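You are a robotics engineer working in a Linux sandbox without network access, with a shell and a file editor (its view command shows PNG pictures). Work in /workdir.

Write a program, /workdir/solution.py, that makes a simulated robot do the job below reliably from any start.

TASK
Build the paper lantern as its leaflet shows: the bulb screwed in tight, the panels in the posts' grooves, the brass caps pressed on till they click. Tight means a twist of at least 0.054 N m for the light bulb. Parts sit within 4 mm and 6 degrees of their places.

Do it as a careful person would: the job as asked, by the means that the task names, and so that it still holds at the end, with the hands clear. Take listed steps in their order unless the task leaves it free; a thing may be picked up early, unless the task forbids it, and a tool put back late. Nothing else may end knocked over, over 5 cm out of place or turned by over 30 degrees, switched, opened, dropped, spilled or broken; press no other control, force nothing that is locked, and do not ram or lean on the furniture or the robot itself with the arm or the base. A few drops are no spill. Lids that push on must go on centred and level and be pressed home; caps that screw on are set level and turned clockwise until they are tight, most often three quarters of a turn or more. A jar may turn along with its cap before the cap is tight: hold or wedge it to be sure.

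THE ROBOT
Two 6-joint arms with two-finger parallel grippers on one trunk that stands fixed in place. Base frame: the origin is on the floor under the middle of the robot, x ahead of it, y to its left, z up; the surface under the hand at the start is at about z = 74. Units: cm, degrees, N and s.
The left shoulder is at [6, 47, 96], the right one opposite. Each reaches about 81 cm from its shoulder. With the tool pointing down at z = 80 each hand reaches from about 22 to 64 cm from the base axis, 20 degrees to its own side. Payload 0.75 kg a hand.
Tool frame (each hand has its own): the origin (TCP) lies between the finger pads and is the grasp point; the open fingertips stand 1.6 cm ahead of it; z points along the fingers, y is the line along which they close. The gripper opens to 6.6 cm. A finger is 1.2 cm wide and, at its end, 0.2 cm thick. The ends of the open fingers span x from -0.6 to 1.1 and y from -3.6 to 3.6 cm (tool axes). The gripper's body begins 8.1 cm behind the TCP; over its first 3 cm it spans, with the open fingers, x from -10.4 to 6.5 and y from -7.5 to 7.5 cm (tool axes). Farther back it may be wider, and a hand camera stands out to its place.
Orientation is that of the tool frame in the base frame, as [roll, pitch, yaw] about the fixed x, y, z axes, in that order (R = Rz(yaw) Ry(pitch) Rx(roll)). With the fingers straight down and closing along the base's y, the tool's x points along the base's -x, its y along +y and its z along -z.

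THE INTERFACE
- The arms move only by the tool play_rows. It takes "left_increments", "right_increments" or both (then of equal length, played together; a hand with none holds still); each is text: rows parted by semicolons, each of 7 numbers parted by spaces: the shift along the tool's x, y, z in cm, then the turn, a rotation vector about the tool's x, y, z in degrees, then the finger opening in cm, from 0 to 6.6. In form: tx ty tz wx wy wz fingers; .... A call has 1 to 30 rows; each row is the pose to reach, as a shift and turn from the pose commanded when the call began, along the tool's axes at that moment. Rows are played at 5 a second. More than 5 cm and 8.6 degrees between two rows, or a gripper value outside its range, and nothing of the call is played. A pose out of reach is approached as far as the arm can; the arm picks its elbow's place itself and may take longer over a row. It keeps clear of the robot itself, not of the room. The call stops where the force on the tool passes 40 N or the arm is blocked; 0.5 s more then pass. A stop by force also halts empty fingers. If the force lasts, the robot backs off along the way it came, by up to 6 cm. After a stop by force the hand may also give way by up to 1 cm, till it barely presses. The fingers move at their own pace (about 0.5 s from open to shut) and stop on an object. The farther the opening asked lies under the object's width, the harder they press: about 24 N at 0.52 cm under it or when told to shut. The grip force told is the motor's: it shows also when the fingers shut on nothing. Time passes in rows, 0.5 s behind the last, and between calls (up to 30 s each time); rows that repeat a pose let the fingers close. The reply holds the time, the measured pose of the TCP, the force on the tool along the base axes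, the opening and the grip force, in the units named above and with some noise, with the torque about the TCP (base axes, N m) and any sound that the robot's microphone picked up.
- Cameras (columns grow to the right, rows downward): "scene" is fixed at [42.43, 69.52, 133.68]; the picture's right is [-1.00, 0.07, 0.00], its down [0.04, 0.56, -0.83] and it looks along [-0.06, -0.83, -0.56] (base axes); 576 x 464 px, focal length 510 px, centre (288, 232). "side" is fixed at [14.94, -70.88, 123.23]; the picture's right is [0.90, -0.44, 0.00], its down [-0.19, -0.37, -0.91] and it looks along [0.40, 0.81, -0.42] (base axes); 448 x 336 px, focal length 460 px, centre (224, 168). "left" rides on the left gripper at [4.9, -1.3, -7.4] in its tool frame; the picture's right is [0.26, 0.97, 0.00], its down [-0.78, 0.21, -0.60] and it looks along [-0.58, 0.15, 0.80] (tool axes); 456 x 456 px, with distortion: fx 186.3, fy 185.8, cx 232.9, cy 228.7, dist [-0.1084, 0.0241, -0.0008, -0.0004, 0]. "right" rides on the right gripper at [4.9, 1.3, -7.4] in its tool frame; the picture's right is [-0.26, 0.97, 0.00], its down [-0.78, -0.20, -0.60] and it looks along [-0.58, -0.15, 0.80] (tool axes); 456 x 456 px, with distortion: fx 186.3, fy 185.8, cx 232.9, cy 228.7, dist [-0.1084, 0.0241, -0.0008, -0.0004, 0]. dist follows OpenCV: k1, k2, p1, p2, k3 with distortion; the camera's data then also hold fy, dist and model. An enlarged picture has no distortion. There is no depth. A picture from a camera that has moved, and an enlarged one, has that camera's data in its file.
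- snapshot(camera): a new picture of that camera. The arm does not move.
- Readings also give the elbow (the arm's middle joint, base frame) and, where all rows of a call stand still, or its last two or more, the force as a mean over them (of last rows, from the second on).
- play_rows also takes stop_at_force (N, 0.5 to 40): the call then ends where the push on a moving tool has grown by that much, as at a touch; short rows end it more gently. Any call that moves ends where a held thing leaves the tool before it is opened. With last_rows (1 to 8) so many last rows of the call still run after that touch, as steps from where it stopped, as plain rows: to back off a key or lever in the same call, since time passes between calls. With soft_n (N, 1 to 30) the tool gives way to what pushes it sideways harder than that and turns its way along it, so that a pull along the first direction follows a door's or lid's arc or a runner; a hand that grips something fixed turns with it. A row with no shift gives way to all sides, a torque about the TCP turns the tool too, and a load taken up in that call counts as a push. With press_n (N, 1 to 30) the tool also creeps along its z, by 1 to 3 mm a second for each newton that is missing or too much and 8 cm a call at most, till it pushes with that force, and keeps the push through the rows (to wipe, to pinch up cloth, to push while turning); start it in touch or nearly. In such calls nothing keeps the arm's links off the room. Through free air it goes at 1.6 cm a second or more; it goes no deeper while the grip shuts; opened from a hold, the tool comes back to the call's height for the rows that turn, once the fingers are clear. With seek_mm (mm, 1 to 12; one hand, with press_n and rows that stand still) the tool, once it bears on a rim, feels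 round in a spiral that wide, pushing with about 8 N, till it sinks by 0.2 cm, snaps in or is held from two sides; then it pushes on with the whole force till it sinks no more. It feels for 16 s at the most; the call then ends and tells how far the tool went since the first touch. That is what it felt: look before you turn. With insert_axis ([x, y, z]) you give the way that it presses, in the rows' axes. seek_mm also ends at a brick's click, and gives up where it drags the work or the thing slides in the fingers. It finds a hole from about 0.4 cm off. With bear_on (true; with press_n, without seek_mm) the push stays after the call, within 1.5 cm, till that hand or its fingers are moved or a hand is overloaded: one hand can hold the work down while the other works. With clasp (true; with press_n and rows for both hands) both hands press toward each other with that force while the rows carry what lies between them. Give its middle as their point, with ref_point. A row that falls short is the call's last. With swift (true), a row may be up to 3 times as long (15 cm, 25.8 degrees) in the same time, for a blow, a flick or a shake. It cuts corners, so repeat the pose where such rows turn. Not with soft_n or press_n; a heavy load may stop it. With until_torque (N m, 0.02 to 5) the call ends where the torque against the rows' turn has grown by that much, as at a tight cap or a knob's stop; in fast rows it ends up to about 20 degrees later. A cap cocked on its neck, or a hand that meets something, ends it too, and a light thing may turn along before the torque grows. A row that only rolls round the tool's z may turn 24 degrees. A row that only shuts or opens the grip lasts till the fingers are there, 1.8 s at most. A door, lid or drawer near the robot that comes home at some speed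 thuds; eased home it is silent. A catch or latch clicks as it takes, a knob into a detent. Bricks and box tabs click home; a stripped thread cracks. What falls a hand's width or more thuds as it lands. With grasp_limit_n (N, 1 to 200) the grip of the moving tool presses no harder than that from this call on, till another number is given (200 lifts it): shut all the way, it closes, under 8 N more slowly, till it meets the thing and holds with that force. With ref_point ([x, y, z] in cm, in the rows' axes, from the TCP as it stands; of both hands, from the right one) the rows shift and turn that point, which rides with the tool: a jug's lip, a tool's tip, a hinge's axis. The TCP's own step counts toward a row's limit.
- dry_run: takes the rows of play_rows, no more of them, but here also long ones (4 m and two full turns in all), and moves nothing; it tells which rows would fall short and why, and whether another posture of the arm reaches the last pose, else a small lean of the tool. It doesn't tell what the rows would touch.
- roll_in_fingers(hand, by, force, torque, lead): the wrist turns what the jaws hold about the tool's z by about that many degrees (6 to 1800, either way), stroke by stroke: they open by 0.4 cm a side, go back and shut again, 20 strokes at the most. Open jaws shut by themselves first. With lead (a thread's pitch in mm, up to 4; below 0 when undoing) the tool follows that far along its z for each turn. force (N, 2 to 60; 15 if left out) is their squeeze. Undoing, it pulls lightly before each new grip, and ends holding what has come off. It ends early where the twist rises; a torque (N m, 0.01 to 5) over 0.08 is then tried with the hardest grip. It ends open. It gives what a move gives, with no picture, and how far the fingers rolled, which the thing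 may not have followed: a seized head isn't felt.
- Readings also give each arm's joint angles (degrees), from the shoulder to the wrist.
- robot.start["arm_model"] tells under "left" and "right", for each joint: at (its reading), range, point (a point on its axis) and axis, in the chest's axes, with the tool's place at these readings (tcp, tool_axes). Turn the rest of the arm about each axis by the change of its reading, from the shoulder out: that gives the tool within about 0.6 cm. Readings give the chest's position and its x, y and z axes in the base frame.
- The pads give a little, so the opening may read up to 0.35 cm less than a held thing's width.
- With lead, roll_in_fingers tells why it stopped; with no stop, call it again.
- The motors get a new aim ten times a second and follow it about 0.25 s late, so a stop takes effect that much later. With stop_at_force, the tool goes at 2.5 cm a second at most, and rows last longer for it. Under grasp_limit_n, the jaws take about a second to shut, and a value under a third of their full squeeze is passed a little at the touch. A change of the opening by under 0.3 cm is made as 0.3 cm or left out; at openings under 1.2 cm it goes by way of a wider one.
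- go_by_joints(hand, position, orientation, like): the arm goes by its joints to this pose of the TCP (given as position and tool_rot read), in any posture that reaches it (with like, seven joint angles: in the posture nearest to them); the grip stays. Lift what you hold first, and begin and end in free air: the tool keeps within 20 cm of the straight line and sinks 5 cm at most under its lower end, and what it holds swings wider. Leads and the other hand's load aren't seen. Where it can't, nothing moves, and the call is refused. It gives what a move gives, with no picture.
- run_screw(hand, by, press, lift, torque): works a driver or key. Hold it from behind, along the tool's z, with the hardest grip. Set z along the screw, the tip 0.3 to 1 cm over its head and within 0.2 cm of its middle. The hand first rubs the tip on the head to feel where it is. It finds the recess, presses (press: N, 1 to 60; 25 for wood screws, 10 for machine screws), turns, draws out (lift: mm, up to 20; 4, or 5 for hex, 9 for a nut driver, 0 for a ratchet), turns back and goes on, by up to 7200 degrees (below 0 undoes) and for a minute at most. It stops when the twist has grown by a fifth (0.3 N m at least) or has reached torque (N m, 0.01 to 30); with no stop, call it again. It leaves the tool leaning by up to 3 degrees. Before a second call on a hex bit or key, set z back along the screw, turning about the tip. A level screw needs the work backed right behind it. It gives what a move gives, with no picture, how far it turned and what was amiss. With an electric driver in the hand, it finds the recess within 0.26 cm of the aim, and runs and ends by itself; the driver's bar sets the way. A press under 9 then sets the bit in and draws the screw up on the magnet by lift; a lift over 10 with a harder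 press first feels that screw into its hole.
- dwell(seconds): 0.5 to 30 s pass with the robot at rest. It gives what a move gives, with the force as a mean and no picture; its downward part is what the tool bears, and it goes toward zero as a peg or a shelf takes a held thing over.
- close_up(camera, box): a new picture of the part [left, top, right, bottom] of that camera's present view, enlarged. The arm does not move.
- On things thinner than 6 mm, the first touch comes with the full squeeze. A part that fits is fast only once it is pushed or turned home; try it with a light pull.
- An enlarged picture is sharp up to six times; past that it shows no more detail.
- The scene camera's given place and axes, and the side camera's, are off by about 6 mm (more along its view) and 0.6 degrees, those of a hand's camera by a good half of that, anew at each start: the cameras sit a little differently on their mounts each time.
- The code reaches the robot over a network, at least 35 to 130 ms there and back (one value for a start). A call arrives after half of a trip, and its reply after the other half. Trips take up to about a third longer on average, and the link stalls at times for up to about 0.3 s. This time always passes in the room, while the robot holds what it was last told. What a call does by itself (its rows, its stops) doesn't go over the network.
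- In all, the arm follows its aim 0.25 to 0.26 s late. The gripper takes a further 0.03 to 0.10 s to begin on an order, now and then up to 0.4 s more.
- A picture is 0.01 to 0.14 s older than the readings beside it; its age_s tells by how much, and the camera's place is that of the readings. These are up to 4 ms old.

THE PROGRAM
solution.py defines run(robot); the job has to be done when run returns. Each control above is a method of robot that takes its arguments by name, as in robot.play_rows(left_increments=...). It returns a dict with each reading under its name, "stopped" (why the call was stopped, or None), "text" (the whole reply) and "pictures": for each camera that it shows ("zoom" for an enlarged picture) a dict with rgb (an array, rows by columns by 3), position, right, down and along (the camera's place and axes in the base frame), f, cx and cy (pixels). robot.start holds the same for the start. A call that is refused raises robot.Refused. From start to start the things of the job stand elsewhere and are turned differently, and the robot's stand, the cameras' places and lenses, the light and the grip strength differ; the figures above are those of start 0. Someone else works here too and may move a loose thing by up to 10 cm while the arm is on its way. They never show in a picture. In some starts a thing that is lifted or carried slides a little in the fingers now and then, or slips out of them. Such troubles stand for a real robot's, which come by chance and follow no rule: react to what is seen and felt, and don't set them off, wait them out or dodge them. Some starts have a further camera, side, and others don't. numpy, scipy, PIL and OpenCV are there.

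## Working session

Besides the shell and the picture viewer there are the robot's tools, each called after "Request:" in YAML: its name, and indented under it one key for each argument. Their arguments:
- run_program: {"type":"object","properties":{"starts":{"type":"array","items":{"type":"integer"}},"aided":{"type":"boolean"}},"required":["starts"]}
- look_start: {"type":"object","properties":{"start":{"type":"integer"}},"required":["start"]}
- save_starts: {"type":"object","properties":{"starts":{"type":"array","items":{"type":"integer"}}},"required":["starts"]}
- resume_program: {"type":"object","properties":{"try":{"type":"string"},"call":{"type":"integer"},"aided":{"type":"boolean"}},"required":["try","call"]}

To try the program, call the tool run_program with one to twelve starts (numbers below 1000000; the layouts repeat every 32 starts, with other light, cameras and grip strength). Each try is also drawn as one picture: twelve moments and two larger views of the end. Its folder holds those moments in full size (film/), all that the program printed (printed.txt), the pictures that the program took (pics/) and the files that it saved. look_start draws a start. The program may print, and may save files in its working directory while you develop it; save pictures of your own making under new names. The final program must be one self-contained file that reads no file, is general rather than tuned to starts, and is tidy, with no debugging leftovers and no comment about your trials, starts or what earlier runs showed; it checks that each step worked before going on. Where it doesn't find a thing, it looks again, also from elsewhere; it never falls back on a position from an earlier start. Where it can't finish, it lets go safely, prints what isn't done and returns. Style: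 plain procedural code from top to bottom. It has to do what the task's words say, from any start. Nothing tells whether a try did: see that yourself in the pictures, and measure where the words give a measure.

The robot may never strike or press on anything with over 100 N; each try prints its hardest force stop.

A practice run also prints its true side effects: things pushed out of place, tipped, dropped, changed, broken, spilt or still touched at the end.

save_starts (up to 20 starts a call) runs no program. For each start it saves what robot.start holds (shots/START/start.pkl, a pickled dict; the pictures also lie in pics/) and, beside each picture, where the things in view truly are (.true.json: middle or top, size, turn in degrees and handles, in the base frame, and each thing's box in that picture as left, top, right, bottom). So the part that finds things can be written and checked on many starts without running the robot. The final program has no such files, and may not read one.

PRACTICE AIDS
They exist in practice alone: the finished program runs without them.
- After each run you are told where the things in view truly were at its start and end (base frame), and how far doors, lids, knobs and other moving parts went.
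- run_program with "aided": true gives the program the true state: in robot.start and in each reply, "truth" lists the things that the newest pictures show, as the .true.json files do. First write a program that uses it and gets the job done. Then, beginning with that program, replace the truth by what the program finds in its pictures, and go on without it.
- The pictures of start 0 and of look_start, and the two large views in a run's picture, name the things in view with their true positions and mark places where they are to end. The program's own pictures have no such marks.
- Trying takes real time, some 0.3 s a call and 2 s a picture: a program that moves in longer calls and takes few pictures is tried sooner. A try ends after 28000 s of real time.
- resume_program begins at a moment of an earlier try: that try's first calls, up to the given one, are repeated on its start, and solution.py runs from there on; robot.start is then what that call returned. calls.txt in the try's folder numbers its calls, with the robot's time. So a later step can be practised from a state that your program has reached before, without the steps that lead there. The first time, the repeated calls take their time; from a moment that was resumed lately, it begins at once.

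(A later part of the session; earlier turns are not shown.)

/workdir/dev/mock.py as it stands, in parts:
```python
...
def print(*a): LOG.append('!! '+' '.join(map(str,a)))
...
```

Request:
run_program:
  starts: [214,215,216,217,218,219,220,221,222,223,224,225]

```text
start 214: the program ran to its end; ended at 1099 s after 588 calls; force stops 0; side effects: none; picture: runs/068_start214/film.png
truly, at the start (base frame, cm): lantern base middle [44.2, -3.9, 76.4], turned -94.0 degrees; lantern post middle [30.5, 18.3, 82.8], turned -90.0 degrees; lantern post middle [30.5, 13.1, 82.8], turned 90.0 degrees; lantern post middle [30.5, 7.9, 82.8], turned 0.0 degrees; lantern post middle [30.5, 2.7, 82.8], turned -90.0 degrees; paper panel middle [42.3, 15.0, 81.1], turned -90.0 degrees; paper panel middle [46.7, 15.0, 81.1], turned -90.0 degrees; paper panel middle [50.3, 15.0, 81.1], turned -90.0 degrees; paper panel middle [54.7, 15.0, 81.1], turned -90.0 degrees; lantern top frame middle [50.5, -21.7, 76.3], turned -70.0 degrees; light bulb middle [28.4, -15.4, 75.5], turned 83.0 degrees; brass post cap middle [30.9, -7.7, 74.8], turned -102.0 degrees; brass post cap middle [33.1, -12.3, 74.8], turned -26.0 degrees; brass post cap middle [26.8, 23.3, 74.8], turned 159.0 degrees; brass post cap middle [38.3, -21.6, 74.8], turned 7.0 degrees; yellow valve middle [31.6, -34.3, 78.2], turned -90.0 degrees
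truly, at the end (base frame, cm): lantern base middle [40.6, 1.5, 76.4], turned -92.0 degrees; lantern post middle [35.0, -3.7, 83.6], turned -2.0 degrees; lantern post middle [46.1, 6.7, 83.6], turned 178.0 degrees; lantern post middle [45.8, -4.1, 83.6], turned 88.0 degrees; lantern post middle [35.3, 7.1, 83.6], turned -91.0 degrees; paper panel middle [46.0, 1.4, 83.5], turned -92.0 degrees; paper panel middle [35.2, 1.6, 83.5], turned 88.0 degrees; paper panel middle [40.3, -3.9, 83.5], turned -2.0 degrees; paper panel middle [40.7, 6.9, 83.5], turned -2.0 degrees; lantern top frame middle [40.6, 1.5, 92.6], turned 88.0 degrees; light bulb middle [40.6, 1.5, 80.7], turned 141.0 degrees; brass post cap middle [45.8, -4.1, 92.7], turned -96.0 degrees; brass post cap middle [46.1, 6.7, 92.7], turned -92.0 degrees; brass post cap middle [35.3, 7.1, 92.7], turned 122.0 degrees; brass post cap middle [35.0, -3.7, 92.7], turned -65.0 degrees; yellow valve middle [31.6, -34.3, 78.2], turned -90.0 degrees
The lantern is built.

start 215: the program ran to its end; ended at 975 s after 578 calls; force stops 0; side effects: none; picture: runs/068_start215/film.png
truly, at the start (base frame, cm): lantern base middle [55.6, 21.7, 76.4], turned 13.0 degrees; lantern post middle [35.5, 43.3, 82.8], turned -90.0 degrees; lantern post middle [35.5, 38.1, 82.8], turned 90.0 degrees; lantern post middle [35.5, 32.9, 82.8], turned 0.0 degrees; lantern post middle [35.5, 27.7, 82.8], turned -90.0 degrees; paper panel middle [47.3, 40.0, 81.1], turned -90.0 degrees; paper panel middle [51.7, 40.0, 81.1], turned -90.0 degrees; paper panel middle [55.3, 40.0, 81.1], turned -90.0 degrees; paper panel middle [59.7, 40.0, 81.1], turned -90.0 degrees; lantern top frame middle [53.7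, 2.3, 76.3], turned -89.0 degrees; light bulb middle [37.1, 22.2, 75.5], turned 14.0 degrees; brass post cap middle [39.5, 5.9, 74.8], turned -29.0 degrees; brass post cap middle [30.7, -4.0, 74.8], turned -167.0 degrees; brass post cap middle [43.5, 15.4, 74.8], turned 148.0 degrees; brass post cap middle [33.0, 7.4, 74.8], turned 117.0 degrees; yellow valve middle [36.6, -9.3, 78.2], turned -90.0 degrees
truly, at the end (base frame, cm): lantern base middle [53.0, 25.6, 76.4], turned 15.0 degrees; lantern post middle [49.1, 19.0, 83.6], turned 15.0 degrees; lantern post middle [56.8, 32.2, 83.6], turned -166.0 degrees; lantern post middle [46.4, 29.5, 83.6], turned -75.0 degrees; lantern post middle [59.5, 21.7, 83.6], turned 105.0 degrees; paper panel middle [51.6, 30.8, 83.5], turned 15.0 degrees; paper panel middle [47.7, 24.3, 83.5], turned -76.0 degrees; paper panel middle [58.2, 27.0, 83.5], turned -76.0 degrees; paper panel middle [54.3, 20.4, 83.5], turned 14.0 degrees; lantern top frame middle [52.9, 25.7, 92.6], turned -75.0 degrees; light bulb middle [53.0, 25.6, 80.7], turned -154.0 degrees; brass post cap middle [56.8, 32.2, 92.7], turned 74.0 degrees; brass post cap middle [49.1, 19.0, 92.7], turned -133.0 degrees; brass post cap middle [59.5, 21.7, 92.7], turned 79.0 degrees; brass post cap middle [46.4, 29.5, 92.7], turned 135.0 degrees
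The lantern is built.

start 216: the program ran to its end; ended at 1278 s after 747 calls; force stops 0; side effects: none; picture: runs/068_start216/film.png
truly, at the start (base frame, cm): lantern base middle [43.0, 3.6, 76.4], turned -81.0 degrees; lantern post middle [30.5, 23.3, 82.8], turned -90.0 degrees; lantern post middle [30.5, 18.1, 82.8], turned 90.0 degrees; lantern post middle [30.5, 12.9, 82.8], turned 0.0 degrees; lantern post middle [30.5, 7.7, 82.8], turned -90.0 degrees; paper panel middle [42.3, 20.0, 81.1], turned -90.0 degrees; paper panel middle [46.7, 20.0, 81.1], turned -90.0 degrees; paper panel middle [50.3, 20.0, 81.1], turned -90.0 degrees; paper panel middle [54.7, 20.0, 81.1], turned -90.0 degrees; lantern top frame middle [52.9, -15.9, 76.3], turned 108.0 degrees; light bulb middle [30.3, -23.1, 75.5], turned 178.0 degrees; brass post cap middle [38.7, -9.1, 74.8], turned 108.0 degrees; brass post cap middle [25.8, -14.5, 74.8], turned 23.0 degrees; brass post cap middle [37.3, 16.5, 74.8], turned -137.0 degrees; brass post cap middle [56.6, -3.5, 74.8], turned 108.0 degrees; yellow valve middle [31.6, -29.2, 78.2], turned -90.0 degrees
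truly, at the end (base frame, cm): lantern base middle [39.9, 4.9, 76.4], turned -90.0 degrees; lantern post middle [45.3, 10.2, 83.6], turned 179.0 degrees; lantern post middle [45.3, -0.6, 83.6], turned 90.0 degrees; lantern post middle [34.5, -0.5, 83.6], turned -1.0 degrees; lantern post middle [34.5, 10.3, 83.6], turned -90.0 degrees; paper panel middle [34.5, 4.9, 83.5], turned 90.0 degrees; paper panel middle [39.8, 10.3, 83.5], turned 0.0 degrees; paper panel middle [39.9, -0.6, 83.5], turned 0.0 degrees; paper panel middle [45.3, 4.9, 83.5], turned -90.0 degrees; lantern top frame middle [39.9, 4.9, 92.6], turned 90.0 degrees; light bulb middle [39.9, 4.9, 80.7], turned -46.0 degrees; brass post cap middle [34.5, -0.5, 92.7], turned -151.0 degrees; brass post cap middle [34.5, 10.3, 92.7], turned -165.0 degrees; brass post cap middle [45.3, 10.2, 92.7], turned 44.0 degrees; brass post cap middle [45.4, -0.6, 92.7], turned 169.0 degrees; tube shield middle [31.6, -34.7, 78.3], turned 90.0 degrees
Trouble: cap 2 is not where it was.
The lantern is built.

start 217: the program ran to its end; ended at 1293 s after 699 calls; force stops 0; side effects: none; picture: runs/068_start217/film.png
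truly, at the start (base frame, cm): lantern base middle [48.6, 3.1, 76.4], turned 8.0 degrees; lantern post middle [35.5, 23.3, 82.8], turned -90.0 degrees; lantern post middle [35.5, 18.1, 82.8], turned 90.0 degrees; lantern post middle [35.5, 12.9, 82.8], turned 0.0 degrees; lantern post middle [35.5, 7.7, 82.8], turned -90.0 degrees; paper panel middle [47.3, 20.0, 81.1], turned -90.0 degrees; paper panel middle [51.7, 20.0, 81.1], turned -90.0 degrees; paper panel middle [55.3, 20.0, 81.1], turned -90.0 degrees; paper panel middle [59.7, 20.0, 81.1], turned -90.0 degrees; lantern top frame middle [56.2, -16.6, 76.3], turned -109.0 degrees; light bulb middle [31.0, -26.1, 75.5], turned -68.0 degrees; brass post cap middle [44.3, -14.6, 74.8], turned 7.0 degrees; brass post cap middle [35.7, -0.4, 74.8], turned 101.0 degrees; brass post cap middle [35.2, 31.3, 74.8], turned 29.0 degrees; brass post cap middle [60.3, 1.9, 74.8], turned 116.0 degrees; yellow valve middle [36.6, -29.3, 78.2], turned -90.0 degrees
truly, at the end (base frame, cm): lantern base middle [36.7, -5.7, 76.4], turned -15.0 degrees; lantern post middle [30.1, -9.6, 83.6], turned -14.0 degrees; lantern post middle [32.8, 0.9, 83.6], turned -105.0 degrees; lantern post middle [43.3, -1.8, 83.6], turned 165.0 degrees; lantern post middle [40.6, -12.3, 83.6], turned 75.0 degrees; paper panel middle [38.1, -0.5, 83.5], turned 165.0 degrees; paper panel middle [41.9, -7.1, 83.5], turned -105.0 degrees; paper panel middle [35.3, -11.0, 83.5], turned -14.0 degrees; paper panel middle [31.5, -4.3, 83.5], turned -105.0 degrees; lantern top frame middle [36.7, -5.7, 92.6], turned -104.0 degrees; light bulb middle [36.7, -5.7, 80.7], turned -48.0 degrees; brass post cap middle [43.4, -1.8, 92.7], turned -75.0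 degrees; brass post cap middle [40.6, -12.3, 92.7], turned -61.0 degrees; brass post cap middle [32.8, 0.9, 92.7], turned 138.0 degrees; brass post cap middle [30.0, -9.7, 92.7], turned 179.0 degrees; tube shield middle [36.6, -34.8, 78.3], turned 90.0 degrees
The lantern is built.

start 218: the program ran to its end; ended at 1317 s after 705 calls; force stops 0; side effects: none; picture: runs/068_start218/film.png
truly, at the start (base frame, cm): lantern base middle [50.2, 2.0, 76.4], turned 8.0 degrees; lantern post middle [30.5, 23.3, 82.8], turned -90.0 degrees; lantern post middle [30.5, 18.1, 82.8], turned 90.0 degrees; lantern post middle [30.5, 12.9, 82.8], turned 0.0 degrees; lantern post middle [30.5, 7.7, 82.8], turned -90.0 degrees; paper panel middle [42.3, 20.0, 81.1], turned -90.0 degrees; paper panel middle [46.7, 20.0, 81.1], turned -90.0 degrees; paper panel middle [50.3, 20.0, 81.1], turned -90.0 degrees; paper panel middle [54.7, 20.0, 81.1], turned -90.0 degrees; lantern top frame middle [48.4, -17.3, 76.3], turned -93.0 degrees; light bulb middle [35.5, -2.8, 75.5], turned 71.0 degrees; brass post cap middle [38.0, -11.7, 74.8], turned 9.0 degrees; brass post cap middle [36.6, 9.9, 74.8], turned -119.0 degrees; brass post cap middle [63.5, 10.8, 74.8], turned 92.0 degrees; brass post cap middle [37.2, -22.2, 74.8], turned -53.0 degrees; yellow valve middle [31.6, -29.3, 78.2], turned -90.0 degrees
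truly, at the end (base frame, cm): lantern base middle [30.2, -4.0, 76.4], turned -2.0 degrees; lantern post middle [24.6, -9.2, 83.6], turned -2.0 degrees; lantern post middle [25.0, 1.6, 83.6], turned -91.0 degrees; lantern post middle [35.4, -9.6, 83.6], turned 88.0 degrees; lantern post middle [35.8, 1.2, 83.6], turned 178.0 degrees; paper panel middle [30.1, -9.4, 83.5], turned 178.0 degrees; paper panel middle [30.3, 1.4, 83.5], turned -2.0 degrees; paper panel middle [24.8, -3.9, 83.5], turned 88.0 degrees; paper panel middle [35.5, -4.2, 83.5], turned -92.0 degrees; lantern top frame middle [30.2, -4.1, 92.6], turned -2.0 degrees; light bulb middle [30.2, -4.0, 80.7], turned -80.0 degrees; brass post cap middle [35.4, -9.6, 92.7], turned -27.0 degrees; brass post cap middle [25.0, 1.6, 92.7], turned -180.0 degrees; brass post cap middle [35.8, 1.2, 92.7], turned 55.0 degrees; brass post cap middle [24.6, -9.2, 92.7], turned -91.0 degrees; tube shield middle [31.6, -34.8, 78.3], turned 90.0 degrees
Trouble: cap 1 is not where it was.
The lantern is built.

start 219: the program ran to its end; ended at 1159 s after 666 calls; force stops 0; side effects: none; picture: runs/068_start219/film.png
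truly, at the start (base frame, cm): lantern base middle [49.7, 2.8, 76.4], turned 33.0 degrees; lantern post middle [30.5, 23.3, 82.8], turned -90.0 degrees; lantern post middle [30.5, 18.1, 82.8], turned 90.0 degrees; lantern post middle [30.5, 12.9, 82.8], turned 0.0 degrees; lantern post middle [30.5, 7.7, 82.8], turned -90.0 degrees; paper panel middle [42.3, 20.0, 81.1], turned -90.0 degrees; paper panel middle [46.7, 20.0, 81.1], turned -90.0 degrees; paper panel middle [50.3, 20.0, 81.1], turned -90.0 degrees; paper panel middle [54.7, 20.0, 81.1], turned -90.0 degrees; lantern top frame middle [49.2, -16.7, 76.3], turned 74.0 degrees; light bulb middle [35.2, -0.6, 75.5], turned -73.0 degrees; brass post cap middle [26.7, -8.5, 74.8], turned 174.0 degrees; brass post cap middle [35.7, 11.8, 74.8], turned -160.0 degrees; brass post cap middle [36.5, 23.5, 74.8], turned -16.0 degrees; brass post cap middle [37.6, -11.5, 74.8], turned -51.0 degrees; carousel platter middle [44.5, 41.5, 76.3], turned -90.0 degrees
truly, at the end (base frame, cm): lantern base middle [46.0, 6.9, 76.4], turned -1.0 degrees; lantern post middle [40.5, 1.5, 83.6], turned -1.0 degrees; lantern post middle [51.3, 1.4, 83.6], turned 89.0 degrees; lantern post middle [40.6, 12.3, 83.6], turned -91.0 degrees; lantern post middle [51.4, 12.2, 83.6], turned 179.0 degrees; paper panel middle [45.8, 1.5, 83.5], turned -1.0 degrees; paper panel middle [46.0, 12.3, 83.5], turned 0.0 degrees; paper panel middle [51.4, 6.8, 83.5], turned -91.0 degrees; paper panel middle [40.5, 6.9, 83.5], turned -91.0 degrees; lantern top frame middle [46.0, 6.9, 92.6], turned 89.0 degrees; light bulb middle [46.0, 6.9, 80.7], turned -110.0 degrees; brass post cap middle [40.4, 1.5, 92.7], turned -170.0 degrees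; brass post cap middle [40.6, 12.3, 92.7], turned 167.0 degrees; brass post cap middle [51.4, 12.2, 92.7], turned -124.0 degrees; brass post cap middle [51.3, 1.4, 92.7], turned -107.0 degrees; tube shield middle [31.6, -34.7, 78.3], turned 90.0 degrees
Trouble: cap 4 is not where it was.
The lantern is built.

start 220: the program ran to its end; ended at 1137 s after 668 calls; force stops 0; side effects: none; picture: runs/068_start220/film.png
truly, at the start (base frame, cm): lantern base middle [48.3, -1.4, 76.4], turned -2.0 degrees; lantern post middle [30.5, 18.3, 82.8], turned -90.0 degrees; lantern post middle [30.5, 13.1, 82.8], turned 90.0 degrees; lantern post middle [30.5, 7.9, 82.8], turned 0.0 degrees; lantern post middle [30.5, 2.7, 82.8], turned -90.0 degrees; paper panel middle [42.3, 15.0, 81.1], turned -90.0 degrees; paper panel middle [46.7, 15.0, 81.1], turned -90.0 degrees; paper panel middle [50.3, 15.0, 81.1], turned -90.0 degrees; paper panel middle [54.7, 15.0, 81.1], turned -90.0 degrees; lantern top frame middle [42.6, -20.7, 76.3], turned -177.0 degrees; light bulb middle [30.0, -16.2, 75.5], turned -24.0 degrees; brass post cap middle [59.6, -8.4, 74.8], turned -128.0 degrees; brass post cap middle [30.9, -6.9, 74.8], turned -98.0 degrees; brass post cap middle [37.3, 14.5, 74.8], turned 132.0 degrees; brass post cap middle [35.5, -9.6, 74.8], turned 35.0 degrees; yellow valve middle [31.6, -34.3, 78.2], turned -90.0 degrees
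truly, at the end (base frame, cm): lantern base middle [40.3, 2.0, 76.4], turned -4.0 degrees; lantern post middle [34.7, -3.1, 83.6], turned -3.0 degrees; lantern post middle [46.1, 7.0, 83.6], turned 177.0 degrees; lantern post middle [45.4, -3.8, 83.6], turned 87.0 degrees; lantern post middle [35.3, 7.7, 83.6], turned -93.0 degrees; paper panel middle [34.9, 2.3, 83.5], turned -94.0 degrees; paper panel middle [40.7, 7.4, 83.5], turned 176.0 degrees; paper panel middle [45.8, 1.6, 83.5], turned -93.0 degrees; paper panel middle [40.0, -3.4, 83.5], turned -3.0 degrees; lantern top frame middle [40.3, 1.9, 92.6], turned 86.0 degrees; light bulb middle [40.3, 2.0, 80.7], turned -84.0 degrees; brass post cap middle [35.3, 7.7, 92.7], turned -77.0 degrees; brass post cap middle [45.4, -3.8, 92.7], turned -6.0 degrees; brass post cap middle [46.1, 7.0, 92.7], turned 58.0 degrees; brass post cap middle [34.7, -3.0, 92.7], turned -91.0 degrees; yellow valve middle [31.6, -34.3, 78.2], turned -90.0 degrees
The lantern is built.

start 221: the program ran to its end; ended at 1177 s after 711 calls; force stops 0; side effects: none; picture: runs/068_start221/film.png
truly, at the start (base frame, cm): lantern base middle [53.6, 0.0, 76.4], turned -89.0 degrees; lantern post middle [35.5, 23.3, 82.8], turned -90.0 degrees; lantern post middle [35.5, 18.1, 82.8], turned 90.0 degrees; lantern post middle [35.5, 12.9, 82.8], turned 0.0 degrees; lantern post middle [35.5, 7.7, 82.8], turned -90.0 degrees; paper panel middle [47.3, 20.0, 81.1], turned -90.0 degrees; paper panel middle [51.7, 20.0, 81.1], turned -90.0 degrees; paper panel middle [55.3, 20.0, 81.1], turned -90.0 degrees; paper panel middle [59.7, 20.0, 81.1], turned -90.0 degrees; lantern top frame middle [50.8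, -16.1, 76.3], turned 95.0 degrees; light bulb middle [33.7, -23.0, 75.5], turned -156.0 degrees; brass post cap middle [37.1, 0.3, 74.8], turned 43.0 degrees; brass post cap middle [28.7, 14.5, 74.8], turned 146.0 degrees; brass post cap middle [37.4, -10.2, 74.8], turned 79.0 degrees; brass post cap middle [45.2, 10.7, 74.8], turned 129.0 degrees; carousel platter middle [49.5, 41.5, 76.3], turned -90.0 degrees
truly, at the end (base frame, cm): lantern base middle [45.2, 5.8, 76.4], turned -91.0 degrees; lantern post middle [50.7, 11.1, 83.6], turned 179.0 degrees; lantern post middle [50.6, 0.3, 83.6], turned 90.0 degrees; lantern post middle [39.9, 11.2, 83.6], turned -90.0 degrees; lantern post middle [39.8, 0.4, 83.6], turned -1.0 degrees; paper panel middle [39.8, 5.9, 83.5], turned 90.0 degrees; paper panel middle [50.6, 5.7, 83.5], turned -90.0 degrees; paper panel middle [45.2, 11.2, 83.5], turned 0.0 degrees; paper panel middle [45.1, 0.4, 83.5], turned -1.0 degrees; lantern top frame middle [45.3, 5.8, 92.6], turned 89.0 degrees; light bulb middle [45.2, 5.8, 80.7], turned -81.0 degrees; brass post cap middle [50.6, 0.3, 92.7], turned -76.0 degrees; brass post cap middle [50.7, 11.1, 92.7], turned 82.0 degrees; brass post cap middle [39.8, 0.4, 92.7], turned 179.0 degrees; brass post cap middle [39.9, 11.2, 92.7], turned -107.0 degrees; tube shield middle [36.6, -34.8, 78.3], turned 90.0 degrees
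The lantern is built.

start 222: the program ran to its end; ended at 1052 s after 642 calls; force stops 0; side effects: none; picture: runs/068_start222/film.png
truly, at the start (base frame, cm): lantern base middle [50.0, 2.1, 76.4], turned 8.0 degrees; lantern post middle [30.5, 23.3, 82.8], turned -90.0 degrees; lantern post middle [30.5, 18.1, 82.8], turned 90.0 degrees; lantern post middle [30.5, 12.9, 82.8], turned 0.0 degrees; lantern post middle [30.5, 7.7, 82.8], turned -90.0 degrees; paper panel middle [42.3, 20.0, 81.1], turned -90.0 degrees; paper panel middle [46.7, 20.0, 81.1], turned -90.0 degrees; paper panel middle [50.3, 20.0, 81.1], turned -90.0 degrees; paper panel middle [54.7, 20.0, 81.1], turned -90.0 degrees; lantern top frame middle [48.2, -15.4, 76.3], turned -10.0 degrees; light bulb middle [35.4, 0.3, 75.5], turned 40.0 degrees; brass post cap middle [36.6, -8.6, 74.8], turned 164.0 degrees; brass post cap middle [26.7, -2.1, 74.8], turned -17.0 degrees; brass post cap middle [36.5, 15.4, 74.8], turned 167.0 degrees; brass post cap middle [28.2, -10.8, 74.8], turned -178.0 degrees; yellow valve middle [31.6, -29.2, 78.2], turned -90.0 degrees
truly, at the end (base frame, cm): lantern base middle [41.4, 3.8, 76.4], turned -1.0 degrees; lantern post middle [46.9, 9.1, 83.6], turned 179.0 degrees; lantern post middle [46.7, -1.7, 83.6], turned 89.0 degrees; lantern post middle [35.9, -1.6, 83.6], turned -1.0 degrees; lantern post middle [36.0, 9.3, 83.6], turned -91.0 degrees; paper panel middle [41.5, 9.2, 83.5], turned 179.0 degrees; paper panel middle [36.0, 3.9, 83.5], turned 89.0 degrees; paper panel middle [46.8, 3.6, 83.5], turned -91.0 degrees; paper panel middle [41.2, -1.7, 83.5], turned -1.0 degrees; lantern top frame middle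 [41.4, 3.8, 92.6], turned 90.0 degrees; light bulb middle [41.4, 3.8, 80.7], turned -64.0 degrees; brass post cap middle [46.7, -1.7, 92.7], turned -72.0 degrees; brass post cap middle [46.9, 9.1, 92.7], turned 44.0 degrees; brass post cap middle [36.0, 9.3, 92.7], turned 149.0 degrees; brass post cap middle [35.9, -1.6, 92.7], turned 151.0 degrees; tube shield middle [31.6, -34.7, 78.3], turned 90.0 degrees
The lantern is built.

start 223: the program ran to its end; ended at 1194 s after 668 calls; force stops 1, the hardest at 45 N; side effects: none; picture: runs/068_start223/film.png
truly, at the start (base frame, cm): lantern base middle [48.6, -9.2, 76.4], turned -84.0 degrees; lantern post middle [35.5, 13.3, 82.8], turned -90.0 degrees; lantern post middle [35.5, 8.1, 82.8], turned 90.0 degrees; lantern post middle [35.5, 2.9, 82.8], turned 0.0 degrees; lantern post middle [35.5, -2.3, 82.8], turned -90.0 degrees; paper panel middle [47.3, 10.0, 81.1], turned -90.0 degrees; paper panel middle [51.7, 10.0, 81.1], turned -90.0 degrees; paper panel middle [55.3, 10.0, 81.1], turned -90.0 degrees; paper panel middle [59.7, 10.0, 81.1], turned -90.0 degrees; lantern top frame middle [53.5, -25.5, 76.3], turned -90.0 degrees; light bulb middle [60.5, -10.9, 75.5], turned -152.0 degrees; brass post cap middle [42.5, 2.7, 74.8], turned -42.0 degrees; brass post cap middle [41.7, 12.2, 74.8], turned 150.0 degrees; brass post cap middle [63.8, -18.8, 74.8], turned -124.0 degrees; brass post cap middle [36.7, -22.0, 74.8], turned -36.0 degrees; yellow valve middle [36.6, -39.3, 78.2], turned -90.0 degrees
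truly, at the end (base frame, cm): lantern base middle [36.1, -14.9, 76.4], turned -75.0 degrees; lantern post middle [29.6, -11.1, 83.6], turned -75.0 degrees; lantern post middle [40.0, -8.3, 83.6], turned -165.0 degrees; lantern post middle [42.7, -18.7, 83.6], turned 105.0 degrees; lantern post middle [32.3, -21.5, 83.6], turned 15.0 degrees; paper panel middle [37.6, -20.1, 83.5], turned -165.0 degrees; paper panel middle [34.8, -9.7, 83.5], turned -165.0 degrees; paper panel middle [41.4, -13.6, 83.5], turned -75.0 degrees; paper panel middle [30.9, -16.3, 83.5], turned -75.0 degrees; lantern top frame middle [36.2, -14.9, 92.6], turned -165.0 degrees; light bulb middle [36.1, -14.9, 80.7], turned -39.0 degrees; brass post cap middle [29.7, -11.1, 92.7], turned 46.0 degrees; brass post cap middle [40.0, -8.3, 92.7], turned 71.0 degrees; brass post cap middle [42.7, -18.7, 92.7], turned -47.0 degrees; brass post cap middle [32.3, -21.5, 92.7], turned 177.0 degrees
The lantern is built.

start 224: the program ran to its end; ended at 1237 s after 700 calls; force stops 0; side effects: none; picture: runs/068_start224/film.png
truly, at the start (base frame, cm): lantern base middle [49.4, 0.5, 76.4], turned 94.0 degrees; lantern post middle [35.5, 23.3, 82.8], turned -90.0 degrees; lantern post middle [35.5, 18.1, 82.8], turned 90.0 degrees; lantern post middle [35.5, 12.9, 82.8], turned 0.0 degrees; lantern post middle [35.5, 7.7, 82.8], turned -90.0 degrees; paper panel middle [47.3, 20.0, 81.1], turned -90.0 degrees; paper panel middle [51.7, 20.0, 81.1], turned -90.0 degrees; paper panel middle [55.3, 20.0, 81.1], turned -90.0 degrees; paper panel middle [59.7, 20.0, 81.1], turned -90.0 degrees; lantern top frame middle [54.3, -17.5, 76.3], turned -88.0 degrees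; light bulb middle [41.3, -21.4, 75.5], turned 72.0 degrees; brass post cap middle [32.6, 1.3, 74.8], turned -7.0 degrees; brass post cap middle [42.9, 22.5, 74.8], turned 21.0 degrees; brass post cap middle [29.8, -8.8, 74.8], turned 36.0 degrees; brass post cap middle [62.2, -6.9, 74.8], turned -163.0 degrees; carousel platter middle [49.5, 41.5, 76.3], turned -90.0 degrees
truly, at the end (base frame, cm): lantern base middle [45.4, 6.3, 76.4], turned 88.0 degrees; lantern post middle [50.9, 11.6, 83.6], turned 178.0 degrees; lantern post middle [50.6, 0.8, 83.6], turned 88.0 degrees; lantern post middle [40.1, 11.9, 83.6], turned -91.0 degrees; lantern post middle [39.8, 1.1, 83.6], turned -2.0 degrees; paper panel middle [45.5, 11.7, 83.5], turned 179.0 degrees; paper panel middle [40.0, 6.5, 83.5], turned 88.0 degrees; paper panel middle [50.8, 6.3, 83.5], turned -92.0 degrees; paper panel middle [45.1, 0.9, 83.5], turned -2.0 degrees; lantern top frame middle [45.3, 6.3, 92.6], turned -92.0 degrees; light bulb middle [45.4, 6.3, 80.7], turned -91.0 degrees; brass post cap middle [40.1, 11.8, 92.7], turned -122.0 degrees; brass post cap middle [50.9, 11.6, 92.7], turned 73.0 degrees; brass post cap middle [39.8, 1.1, 92.7], turned -105.0 degrees; brass post cap middle [50.6, 0.8, 92.7], turned 40.0 degrees; tube shield middle [36.6, -34.8, 78.3], turned 90.0 degrees
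Trouble: cap 3 is not where it was.
The lantern is built.

start 225: the program ran to its end; ended at 1244 s after 731 calls; force stops 0; side effects: none; picture: runs/068_start225/film.png
truly, at the start (base frame, cm): lantern base middle [54.1, -18.1, 76.4], turned -177.0 degrees; lantern post middle [35.5, 3.3, 82.8], turned -90.0 degrees; lantern post middle [35.5, -1.9, 82.8], turned 90.0 degrees; lantern post middle [35.5, -7.1, 82.8], turned 0.0 degrees; lantern post middle [35.5, -12.3, 82.8], turned -90.0 degrees; paper panel middle [47.3, 0.0, 81.1], turned -90.0 degrees; paper panel middle [51.7, 0.0, 81.1], turned -90.0 degrees; paper panel middle [55.3, 0.0, 81.1], turned -90.0 degrees; paper panel middle [59.7, 0.0, 81.1], turned -90.0 degrees; lantern top frame middle [55.1, -36.9, 76.3], turned -112.0 degrees; light bulb middle [31.8, -36.8, 75.5], turned 71.0 degrees; brass post cap middle [43.0, -27.9, 74.8], turned -53.0 degrees; brass post cap middle [41.8, 6.1, 74.8], turned 105.0 degrees; brass post cap middle [38.3, -30.0, 74.8], turned -10.0 degrees; brass post cap middle [37.3, -18.5, 74.8], turned -93.0 degrees; yellow valve middle [36.6, -49.3, 78.2], turned -90.0 degrees
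truly, at the end (base frame, cm): lantern base middle [48.5, -16.2, 76.4], turned 179.0 degrees; lantern post middle [43.1, -21.5, 83.6], turned -1.0 degrees; lantern post middle [54.0, -10.9, 83.6], turned 179.0 degrees; lantern post middle [53.9, -21.7, 83.6], turned 89.0 degrees; lantern post middle [43.2, -10.7, 83.6], turned -91.0 degrees; paper panel middle [48.5, -21.6, 83.5], turned 179.0 degrees; paper panel middle [53.9, -16.3, 83.5], turned -91.0 degrees; paper panel middle [48.6, -10.8, 83.5], turned 179.0 degrees; paper panel middle [43.2, -16.1, 83.5], turned -90.0 degrees; lantern top frame middle [48.6, -16.2, 92.6], turned -90.0 degrees; light bulb middle [48.5, -16.2, 80.7], turned -111.0 degrees; brass post cap middle [53.9, -21.7, 92.7], turned -73.0 degrees; brass post cap middle [54.0, -10.9, 92.7], turned 90.0 degrees; brass post cap middle [43.2, -10.7, 92.7], turned -166.0 degrees; brass post cap middle [43.1, -21.5, 92.7], turned -171.0 degrees; carousel column middle [33.5, 43.0, 77.6], turned 90.0 degrees
Trouble: cap 4 cannot be brought to its place.
The lantern is built.
```

```bash
cd /workdir && ls runs/068_start225 && head -c 1500 runs/068_start225/calls.txt && echo ... && cat runs/068_start225/printed.txt && grep -n "is not where it was\|cannot be brought" solution.py
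```

```text
calls.txt
film
film.png
pics
printed.txt
solution.py
1 0.8 s go_by_joints
2 1.6 s go_by_joints
3 5.3 s play_rows
4 8.3 s play_rows
5 8.4 s close_up
6 8.6 s close_up
7 8.9 s close_up
8 9.1 s close_up
9 9.3 s close_up
10 9.4 s close_up
11 9.6 s close_up
12 9.8 s close_up
13 14.3 s play_rows
14 14.4 s close_up
15 14.6 s close_up
16 19.4 s play_rows
17 19.5 s close_up
18 19.7 s close_up
19 26.7 s play_rows
20 28.9 s play_rows
21 29.0 s close_up
22 29.2 s close_up
23 35.0 s play_rows
24 35.1 s close_up
25 35.3 s close_up
26 41.2 s play_rows
27 41.4 s close_up
28 45.9 s play_rows
29 46.0 s close_up
30 50.8 s play_rows
31 50.9 s close_up
32 55.4 s play_rows
33 55.5 s close_up
34 60.7 s play_rows
35 64.8 s play_rows
36 64.9 s close_up
37 65.1 s close_up
38 71.5 s play_rows
39 71.6 s close_up
40 71.8 s close_up
41 77.9 s play_rows
42 78.0 s close_up
43 78.1 s close_up
44 85.8 s play_rows
45 85.9 s close_up
46 86.1 s close_up
47 93.3 s play_rows
48 93.4 s close_up
49 98.7 s play_rows
50 98.8 s close_up
51 106.6 s play_rows
52 108.0 s play_rows
53 108.2 s close_up
54 114.2 s play_rows
55 114.3 s close_up
56 118.4 s play_rows
57 122.9 s play_rows
58 123.0 s close_up
59 123.2 s close_up
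60 128.0 s play_rows
61 128.1 s close_up
62 130.8 s play_rows
63 130.9 s close_up
64 134.5 s play_rows
65 137.9 s play_rows
66 138.0 s close_up
67 138.2 s close_up
68 138.4 s close_up
69 138.8 s close_up
70 138.9 s close_up
71 139.2 s close_up
72 139.4 s close_up
73 140.1 s close_up
74 140.7 s close_up
75 141.1 s close_up
76 141.5 s close_up
77 141.9 s close...
Trouble: cap 4 cannot be brought to its place.
The lantern is built.
1982:    insist(seen, f"{name} is not where it was")
2248:    raise RuntimeError(f"{name} cannot be brought to its place")
```

View /workdir/runs/068_start225/film.png

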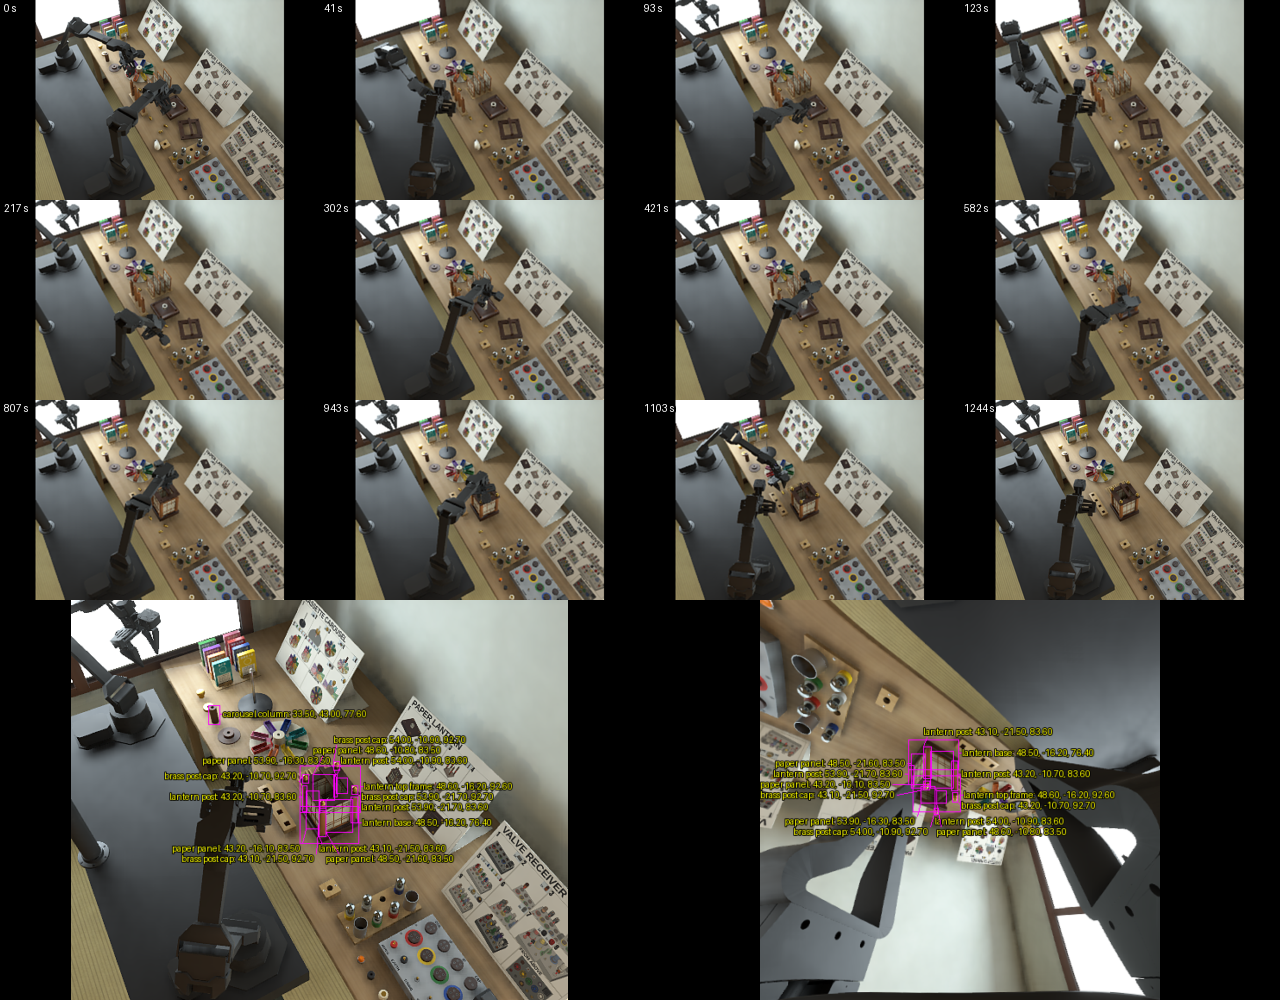

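```bash
cd /workdir && sed -n 1955,2030p solution.py && sed -n 2215,2250p solution.py && cat dev/pv.py && ls runs/068_start216/pics | head -5 && ls runs/068_start216/pics | wc -l
```

```text
    """Brings the tool to a pose through free air, with the other arm out of the way."""
    q = posture(shoulder(cell, hand), tool)
    make_room(cell, hand, [q])
    insist(travel(cell, hand, q, **options) or (
        travel(cell, OTHER[hand], PARKED[OTHER[hand]]) and travel(cell, hand, q, **options)), "no free way")


def widest_opening(cell, hand, name, tool, width):
    """An opening that leaves the fingers as much room outside as inside."""
    spares = np.arange(SPARE, 2.3, 0.2)
    free = clearance(cell, hand, np.array([tool] * len(spares)), width + spares, room(cell, [name]))
    return min(6.6, width + spares[np.argmax(np.minimum(free + 0.1, spares / 2) + 0.05 * spares)])


def off_table(cell, hand, tool):
    """The least shift upward that keeps the fingertips off the table at a tool's pose."""
    gap = gaps(finger_bodies(tool[None], cell["arms"][hand]["width"]), box_list(GROUND[:1]))[0]
    return shift(0, 0, max(0.03 - gap, 0))


def reach_for(cell, hand, name, grip, width):
    """Looks at a part once more from close by and puts the open fingers round it."""
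    planned = pose_of(cell, name) @ grip
    go_to(cell, hand, planned @ shift(0, 0, -BACK), opening=widest_opening(cell, hand, name, planned, width), hold=1)
    seen = sharpen(cell, name, hand, [grip[:3, 3]], 0.12, [name], rounds=3)[name]
    if seen == 0 or (not seen and cell["parents"][name] is None):
        lose(cell, name)
    insist(seen, f"{name} is not where it was")
    tool = pose_of(cell, name) @ grip
    insist(np.linalg.norm(tool - planned) < 1.5, f"{name} has moved")
    tool = off_table(cell, hand, tool) @ tool
    make_room(cell, hand, [posture(shoulder(cell, hand), tool)])
    settle(cell, hand, tool @ shift(0, 0, -2.8), 0.25)
    settle(cell, hand, tool, 0.2, tries=2)
    insist(np.linalg.norm((pose_of(cell, hand) - tool)[:3, 3]) < 1, "the fingers have met something")
    if borne(cell, hand):
        cell["arms"][hand]["trim"] = np.zeros(6)
        go_straight(cell, hand, shift(0, 0, max((pose_of(cell, hand) - tool)[2, 3], 0) + 0.05) @ tool)


def shut_on(cell, hand, name, grip):
    """Shuts the fingers on the part between them, which is then taken to move with the hand."""
    holding = GRIPS[kind_of(name)]
    taken, held = holding["taken"][grip], holding["held"][grip]
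    tool = pose_of(cell, name) @ taken
    set_fingers(cell, hand, 0, grasp_limit_n=holding["squeeze"])
    miss = to_twist(inverse(pose_of(cell, hand)) @ tool) * (1, 0, 1, 0, 1, 0)
    if cell["parents"][name] in (None, "racks"):
        cell["rested"][name] = cell["poses"][name], cell["parents"][name]
    set_frame(cell, name, from_twist(miss) @ inverse(held), doubt(0.01, 0.1), hand)
    loosen(cell, name, slide_doubt(cell, name, 0.15, 2))
    if kind_of(name) in LYING:
        askew = max(abs(held[2, 1]), abs(taken[2, 1] - held[2, 1]))
        loosen(cell, name, doubt(0.03, (2, 2, 4 + 30 * askew * (askew < 0.7)), held))
    cell["arms"][hand].update(holds=name, lift=WEIGHT.get(name, 0))


def take_hold(cell, hand, name, grip):
    taken, width = (GRIPS[kind_of(name)][key][grip] for key in ("taken", "width"))
    cell["tried"] = cell["tried"][-3:] + [(hand, pose_of(cell, name) @ taken)]
    reach_for(cell, hand, name, taken, width)
    shut_on(cell, hand, name, grip)


def lift(cell, hand, rise):
    """Lifts what the hand has taken, and looks how it sits in the fingers."""
    go_straight(cell, hand, shift(0, 0, rise) @ pose_of(cell, hand), 1.2, hold=1)
    line_up(cell, hand, None, shape_of(cell["arms"][hand]["holds"])["boxes"][0], 0.25)


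def pick_up(cell, hand, name, grip):
    rise = lift_for(cell, name)
    take_hold(cell, hand, name, grip)
    lift(cell, hand, rise)
    cell["tried"] = []



def fetch(cell, name, goals):
    """Takes a part so that it can be brought to one of the goals, if need be by way of a place on the table.

    Gives the hand that has it and the goal's index.
    """
    kind = kind_of(name)
    for _ in range(10):
        locate_lost(cell)
        holder = holder_of(cell, name)
        score, hand, grip, goal = best_move(cell, name, goals, drop_costs(goals), RISE[kind])
        relay, passable = (-np.inf,), holder and room_at(cell, holder, goals).max() > -0.2
        if kind in RESTS and score < -1.5 * RELAY_COST:
            relay = best_relay(cell, name, goals, cell)
        elif holder and score < -LAST_RESORT and cell["regripped"].count(name) < (2 if passable else 8):
            relay = best_regrip(cell, name, goals)
        elif not holder and score < -LAST_RESORT:
            guess, taker = max(zip(relay_guess(cell, [name], [goals])[0, 0], HANDS))
            relay = guess, taker, np.argmax(ease_of_taking(cell, taker, name))
        if holder and relay[0] > score and kind in RESTS:
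            put_down(cell, holder, relay[3])
        elif holder and relay[0] > score:
            regrip(cell, holder, *relay[2:])
        elif holder and score > -np.inf:
            return holder, goal
        elif holder:
            insist(passable, f"{name} is held so that it cannot be put anywhere")
            return holder, np.argmax(room_at(cell, holder, goals))
        else:
            score, hand, grip = max((score, hand, grip), relay[:3], key=lambda move: move[0])
            insist(score > -np.inf, f"{name} is out of reach")
            pick_up(cell, hand, name, grip)
    raise RuntimeError(f"{name} cannot be brought to its place")


import glob,json,os,sys
from PIL import Image,ImageDraw
run,cols,size=sys.argv[1],int(sys.argv[2]),int(sys.argv[3])
L=[l.split() for l in open('/workdir/runs/%s/calls.txt'%run).read().splitlines()]
cu=[(int(l[0]),float(l[1])) for l in L if l[3] in('close_up','snapshot')]
ps=sorted((p for p in glob.glob('runs/%s/pics/*.png'%run) if not os.path.basename(p).startswith('000')),key=lambda p:int(os.path.basename(p).split('_')[0]))
want=[int(a) for a in sys.argv[4:]]
sel=[(c,p) for c,p in zip(cu,ps) if c[0] in want]
o=Image.new('RGB',(cols*size,-(-len(sel)//cols)*size))
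for i,(c,p) in enumerate(sel):
    m=Image.open(p).convert('RGB'); k=size/max(m.size); m=m.resize((int(m.width*k),int(m.height*k)),Image.LANCZOS); ImageDraw.Draw(m).text((3,3),'%d %.0fs'%c,fill=(255,255,0)); o.paste(m,(size*(i%cols),size*(i//cols))); print(c,p)
o.save('/tmp/m.png')
000_left.json
000_left.png
000_right.json
000_right.png
000_scene.json
474
```

```bash
cd /workdir && cat src/l_job.py
```

```text
# ---------------------------------------------------------------- the job

SETTERS = {"bulb": set_bulb, "post": set_post, "panel": set_panel, "frame": set_top_frame, "cap": set_cap}
FASTENERS = {"bulb": screw_bulb, "cap": press_caps}


def park(cell):
    for hand in HANDS:
        travel(cell, hand, PARKED[hand], opening=None if cell["arms"][hand]["holds"] else 6.6)


def find(cell, names):
    missing = find_parts(cell, [name for name in names if name not in cell["poses"]])
    insist(not missing, " and ".join(missing) + " not found")


def survey(cell):
    """Finds the kit, and learns from the base where the hands and the cameras really are."""
    persist(cell, find, ["base"])
    for camera in fixed_cameras(cell):
        look(cell, camera, ["base"], round_about(corners_of(cell, "base"), 3))
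    persist(cell, find, ["racks"])
    fill_racks(cell)
    for hand in HANDS:
        persist(cell, calibrate, hand)
        travel(cell, hand, PARKED[hand])
    persist(cell, locate_racks)
    persist(cell, read_grooves)
    park(cell)
    persist(cell, check_places, ["base"])
    check_cameras(cell)
    persist(cell, find, KIT)


def easiest_order(cell, kind, names, seats):
    """The ease of fitting all these parts, and the part and the seat to begin with.

    Posts and panels that are fitted stand in the way of the next ones, so their order is thought through.
    Where it makes no odds, the posts that are far from the arms come first.
    """
    goals = [seat(cell, GOALS[kind][k]) for k in seats]
    moves = [[best_move(cell, name, places, drop_costs(places), RISE[kind]) for places in goals] for name in names]
    eases = np.array([[max(move[0], -HOPELESS) for move in row] for row in moves])
    if eases.min() < (0 if kind in RESTS else -LAST_RESORT) and len(seats) > 1:
        eases = np.maximum(eases, relay_guess(cell, names, goals).max(2))
    hopes = {}
    for order in itertools.permutations(range(len(seats))):
        for pair in enumerate(order):
            hopes[pair] = max(hopes.get(pair, -np.inf), eases[range(len(names)), order].sum())
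    best = (-np.inf,)
    for n, k in sorted(hopes, key=lambda pair: -10 * hopes[pair] - eases[pair] / 3 - (kind == "post") * np.linalg.norm(
            goals[pair[1]][0, :2, 3] - SHOULDER[moves[pair[0]][pair[1]][1]][:2, 3])):
        if kind in RESTS or len(seats) == 1:
            return hopes[n, k], names[n], seats[k]
        if hopes[n, k] > best[0] + 2:
            later = copy_of(cell)
            later["poses"][names[n]], later["parents"][names[n]] = GOALS[kind][seats[k]][0], "base"
            rest = easiest_order(later, kind, names[:n] + names[n + 1:], seats[:k] + seats[k + 1:])[0]
            best = max(best, (eases[n, k] + rest, names[n], seats[k]))
    return best


def open_seats(cell, kind):
    return [k for k in range(len(GOALS[kind])) if (kind, k) not in cell["fitted"]]


def next_pair(cell, kind):
    """Which part to fit next, and at which seat. A part that has left its place keeps its seat."""
    names = [name for name in KIT if kind_of(name) == kind and name not in cell["fitted"].values()]
    for name in names:
        if cell["parents"][name] not in (None, "racks"):
            return name, cell["bound for"]
    _, name, cell["bound for"] = easiest_order(cell, kind, names, open_seats(cell, kind))
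    return name, cell["bound for"]


def is_seated(cell, name, k):
    """Looks whether a part that has been let go of is at its seat. If it seems not to be, a hand looks again."""
    kind, parent, left_at = kind_of(name), cell["parents"][name], cell["poses"][name]
    for helper, tolerance in ((None, 0.1), (nearest_free_hand(cell, name), 0.04)):
        if helper:
            set_frame(cell, name, left_at, doubt(0.25, 2), parent)
        seen = sharpen(cell, name, parent, shape_of(name)["boxes"][0], tolerance, [parent, name], helper)[name]
        place = on_frame(cell, GOALS[kind][k][0]) if kind == "cap" else seat(cell, GOALS[kind][k][0])
        offset = inverse(place) @ pose_of(cell, name)
        aside, above = np.hypot(*offset[:2, 3]), abs(offset[2, 3])
        limit = 0.6 if kind in LYING else 0.38 if helper else 0.3
        if seen and aside < max(limit, 0.4) and above < limit and offset[2, 2] > np.cos(10 * DEG):
            return True
    if not seen:
        lose(cell, name)
    return False


def fit_next(cell, kind):
    locate_lost(cell)
    for earlier in list(GOALS)[:list(GOALS).index(kind)]:
        insist(not open_seats(cell, earlier), f"a {earlier} has come off")
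    if kind == "frame" and not holder_of(cell, kind):
        make_way(cell)
    name, k = next_pair(cell, kind)
    SETTERS[kind](cell, name, k)
    insist(is_seated(cell, name, k), f"{name} is not at its seat")
    cell["fitted"][kind, k] = name


def back_off(cell):
    """Opens empty hands and takes the hands out of close quarters."""
    for hand in HANDS:
        arm, tool = cell["arms"][hand], pose_of(cell, hand)
        if gaps(arm_at(cell, hand, joints(cell, hand)[None]), room(cell))[0] < 1:
            if not arm["holds"]:
                set_fingers(cell, hand, min(6.6, max(arm["opening"], arm["width"] + 1.2)))
            go_straight(cell, hand, shift(0, 0, 2) @ tool if arm["holds"] else tool @ shift(0, 0, -3))


def put_back(cell):
    """Puts a held part that can lie on the table back where it came from."""
    for hand in HANDS:
        name = cell["arms"][hand]["holds"]
        if name and kind_of(name) in RESTS:
            pose, parent = cell["rested"][name]
            put_down(cell, hand, pose_of(cell, parent) @ pose)


def empty_hands(cell, slots):
    """Puts what the hands hold into its slot of the racks if it has one, and otherwise on a free place."""
    for hand in HANDS:
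        name = cell["arms"][hand]["holds"]
        if name == "base":
            leave_base(cell, hand)
        elif name in slots:
            put, turns = (rack_post, 4) if kind_of(name) == "post" else (put_down, 2)
            places = pose_of(cell, "racks") @ slots[name] @ turn_z(all_round(turns))
            free = room_at(cell, hand, places)
            insist(free.max() > -0.2, f"{name} is held so that it cannot go back into its rack")
            put(cell, hand, places[np.argmax(free)])
        elif name:
            places = resting_places(cell, name, 1.5, 600)
            eases = ease(cell, hand, name, places, "held", 0)
            insist(eases.max() > -np.inf, f"there is no place for {name}")
            put_down(cell, hand, places[np.argmax(eases)])


def persist(cell, step, *arguments):
    """Does a step, and begins it again where it meets trouble. Gives what the step gives."""
    for attempt in range(7):
        try:
            set_scenery(cell)
            right_panels(cell)
            if attempt:
                back_off(cell)
            if attempt in (2, 4):
                put_back(cell)
            if attempt in (3, 5):
                check_places(cell, on_table(cell))
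            return step(cell, *arguments)
        except (RuntimeError, ValueError, cell["robot"].Refused) as trouble:
            print(f"Trouble: {trouble}.")
    raise RuntimeError("a step has failed again and again")


def inspect_lantern(cell):
    """Looks whether all the parts round the bulb are still at their seats."""
    check_places(cell, ["base"])
    for name in [name for name in cell["fitted"].values() if name != "bulb"]:
        make_sure_of(cell, name)


def fit_all(cell, kind):
    """Fits the parts of a kind, and makes the bulb and the caps fast. One that comes off is fitted again."""
    cell["snaps"] = 0
    for _ in range(len(GOALS[kind]) + 3):
        persist(cell, fit_next, kind)
        if kind in FASTENERS:
            persist(cell, FASTENERS[kind])
        if kind == "cap" and not open_seats(cell, kind):
            park(cell)
            if cell["snaps"] < len(GOALS[kind]):
                persist(cell, press_caps)
            persist(cell, inspect_lantern)
        if not open_seats(cell, kind):
            return
    raise RuntimeError(f"a {kind} keeps coming off")


def build(cell, done):
    for hand in HANDS:
        restate_aim(cell, hand)
    set_scenery(cell)
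    park(cell)
    survey(cell)
    site = take_site(cell)
    for kind in GOALS:
        fit_all(cell, kind)
        done.append(kind)
        if kind == "bulb":
            persist(cell, keep_site, site)


def run(robot):
    cell, done = start_cell(robot), []
    ending = [(persist, [empty_hands, SLOTS]), (persist, [empty_hands, {}]), (back_off, []), (park, [])]
    for stage, arguments in [(build, [done])] + ending:
        try:
            stage(cell, *arguments)
        except (RuntimeError, ValueError, LookupError, robot.Refused) as trouble:
            print(f"Stopped: {trouble}.")
    left = [kind for kind in GOALS if kind not in done or open_seats(cell, kind) or kind in map(kind_of, cell["lost"])]
    print("Not done: " + ", ".join(left) + "." if left else "The lantern is built.")
```

```bash
cd /workdir && python3 - <<'E'
import glob,json,os
for s in (216,218,219,224,225):
    run='068_start%d'%s
    L=[l.split() for l in open('runs/%s/calls.txt'%run).read().splitlines()]
    out=[];n=0;first=None
    for l in L:
        if l[3] in('close_up','snapshot'):
            if n==0: first=l
            n+=1
        else:
            if n>=7: out.append('%s@%ss x%d'%(first[0],first[1],n))
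            n=0
    print(s,out, [ (l[0],l[1]) for l in L if l[3]=='roll_in_fingers'])
E
```

```text
216 ['67@150.3s x12', '720@1269.4s x26'] []
218 ['65@152.9s x15', '448@907.8s x8', '679@1308.3s x25'] []
219 ['68@158.0s x12', '636@1151.8s x29'] []
224 ['68@155.0s x12', '425@799.6s x7', '675@1230.0s x24'] []
225 ['5@8.4s x8', '66@138.0s x13', '704@1235.6s x26'] []
```

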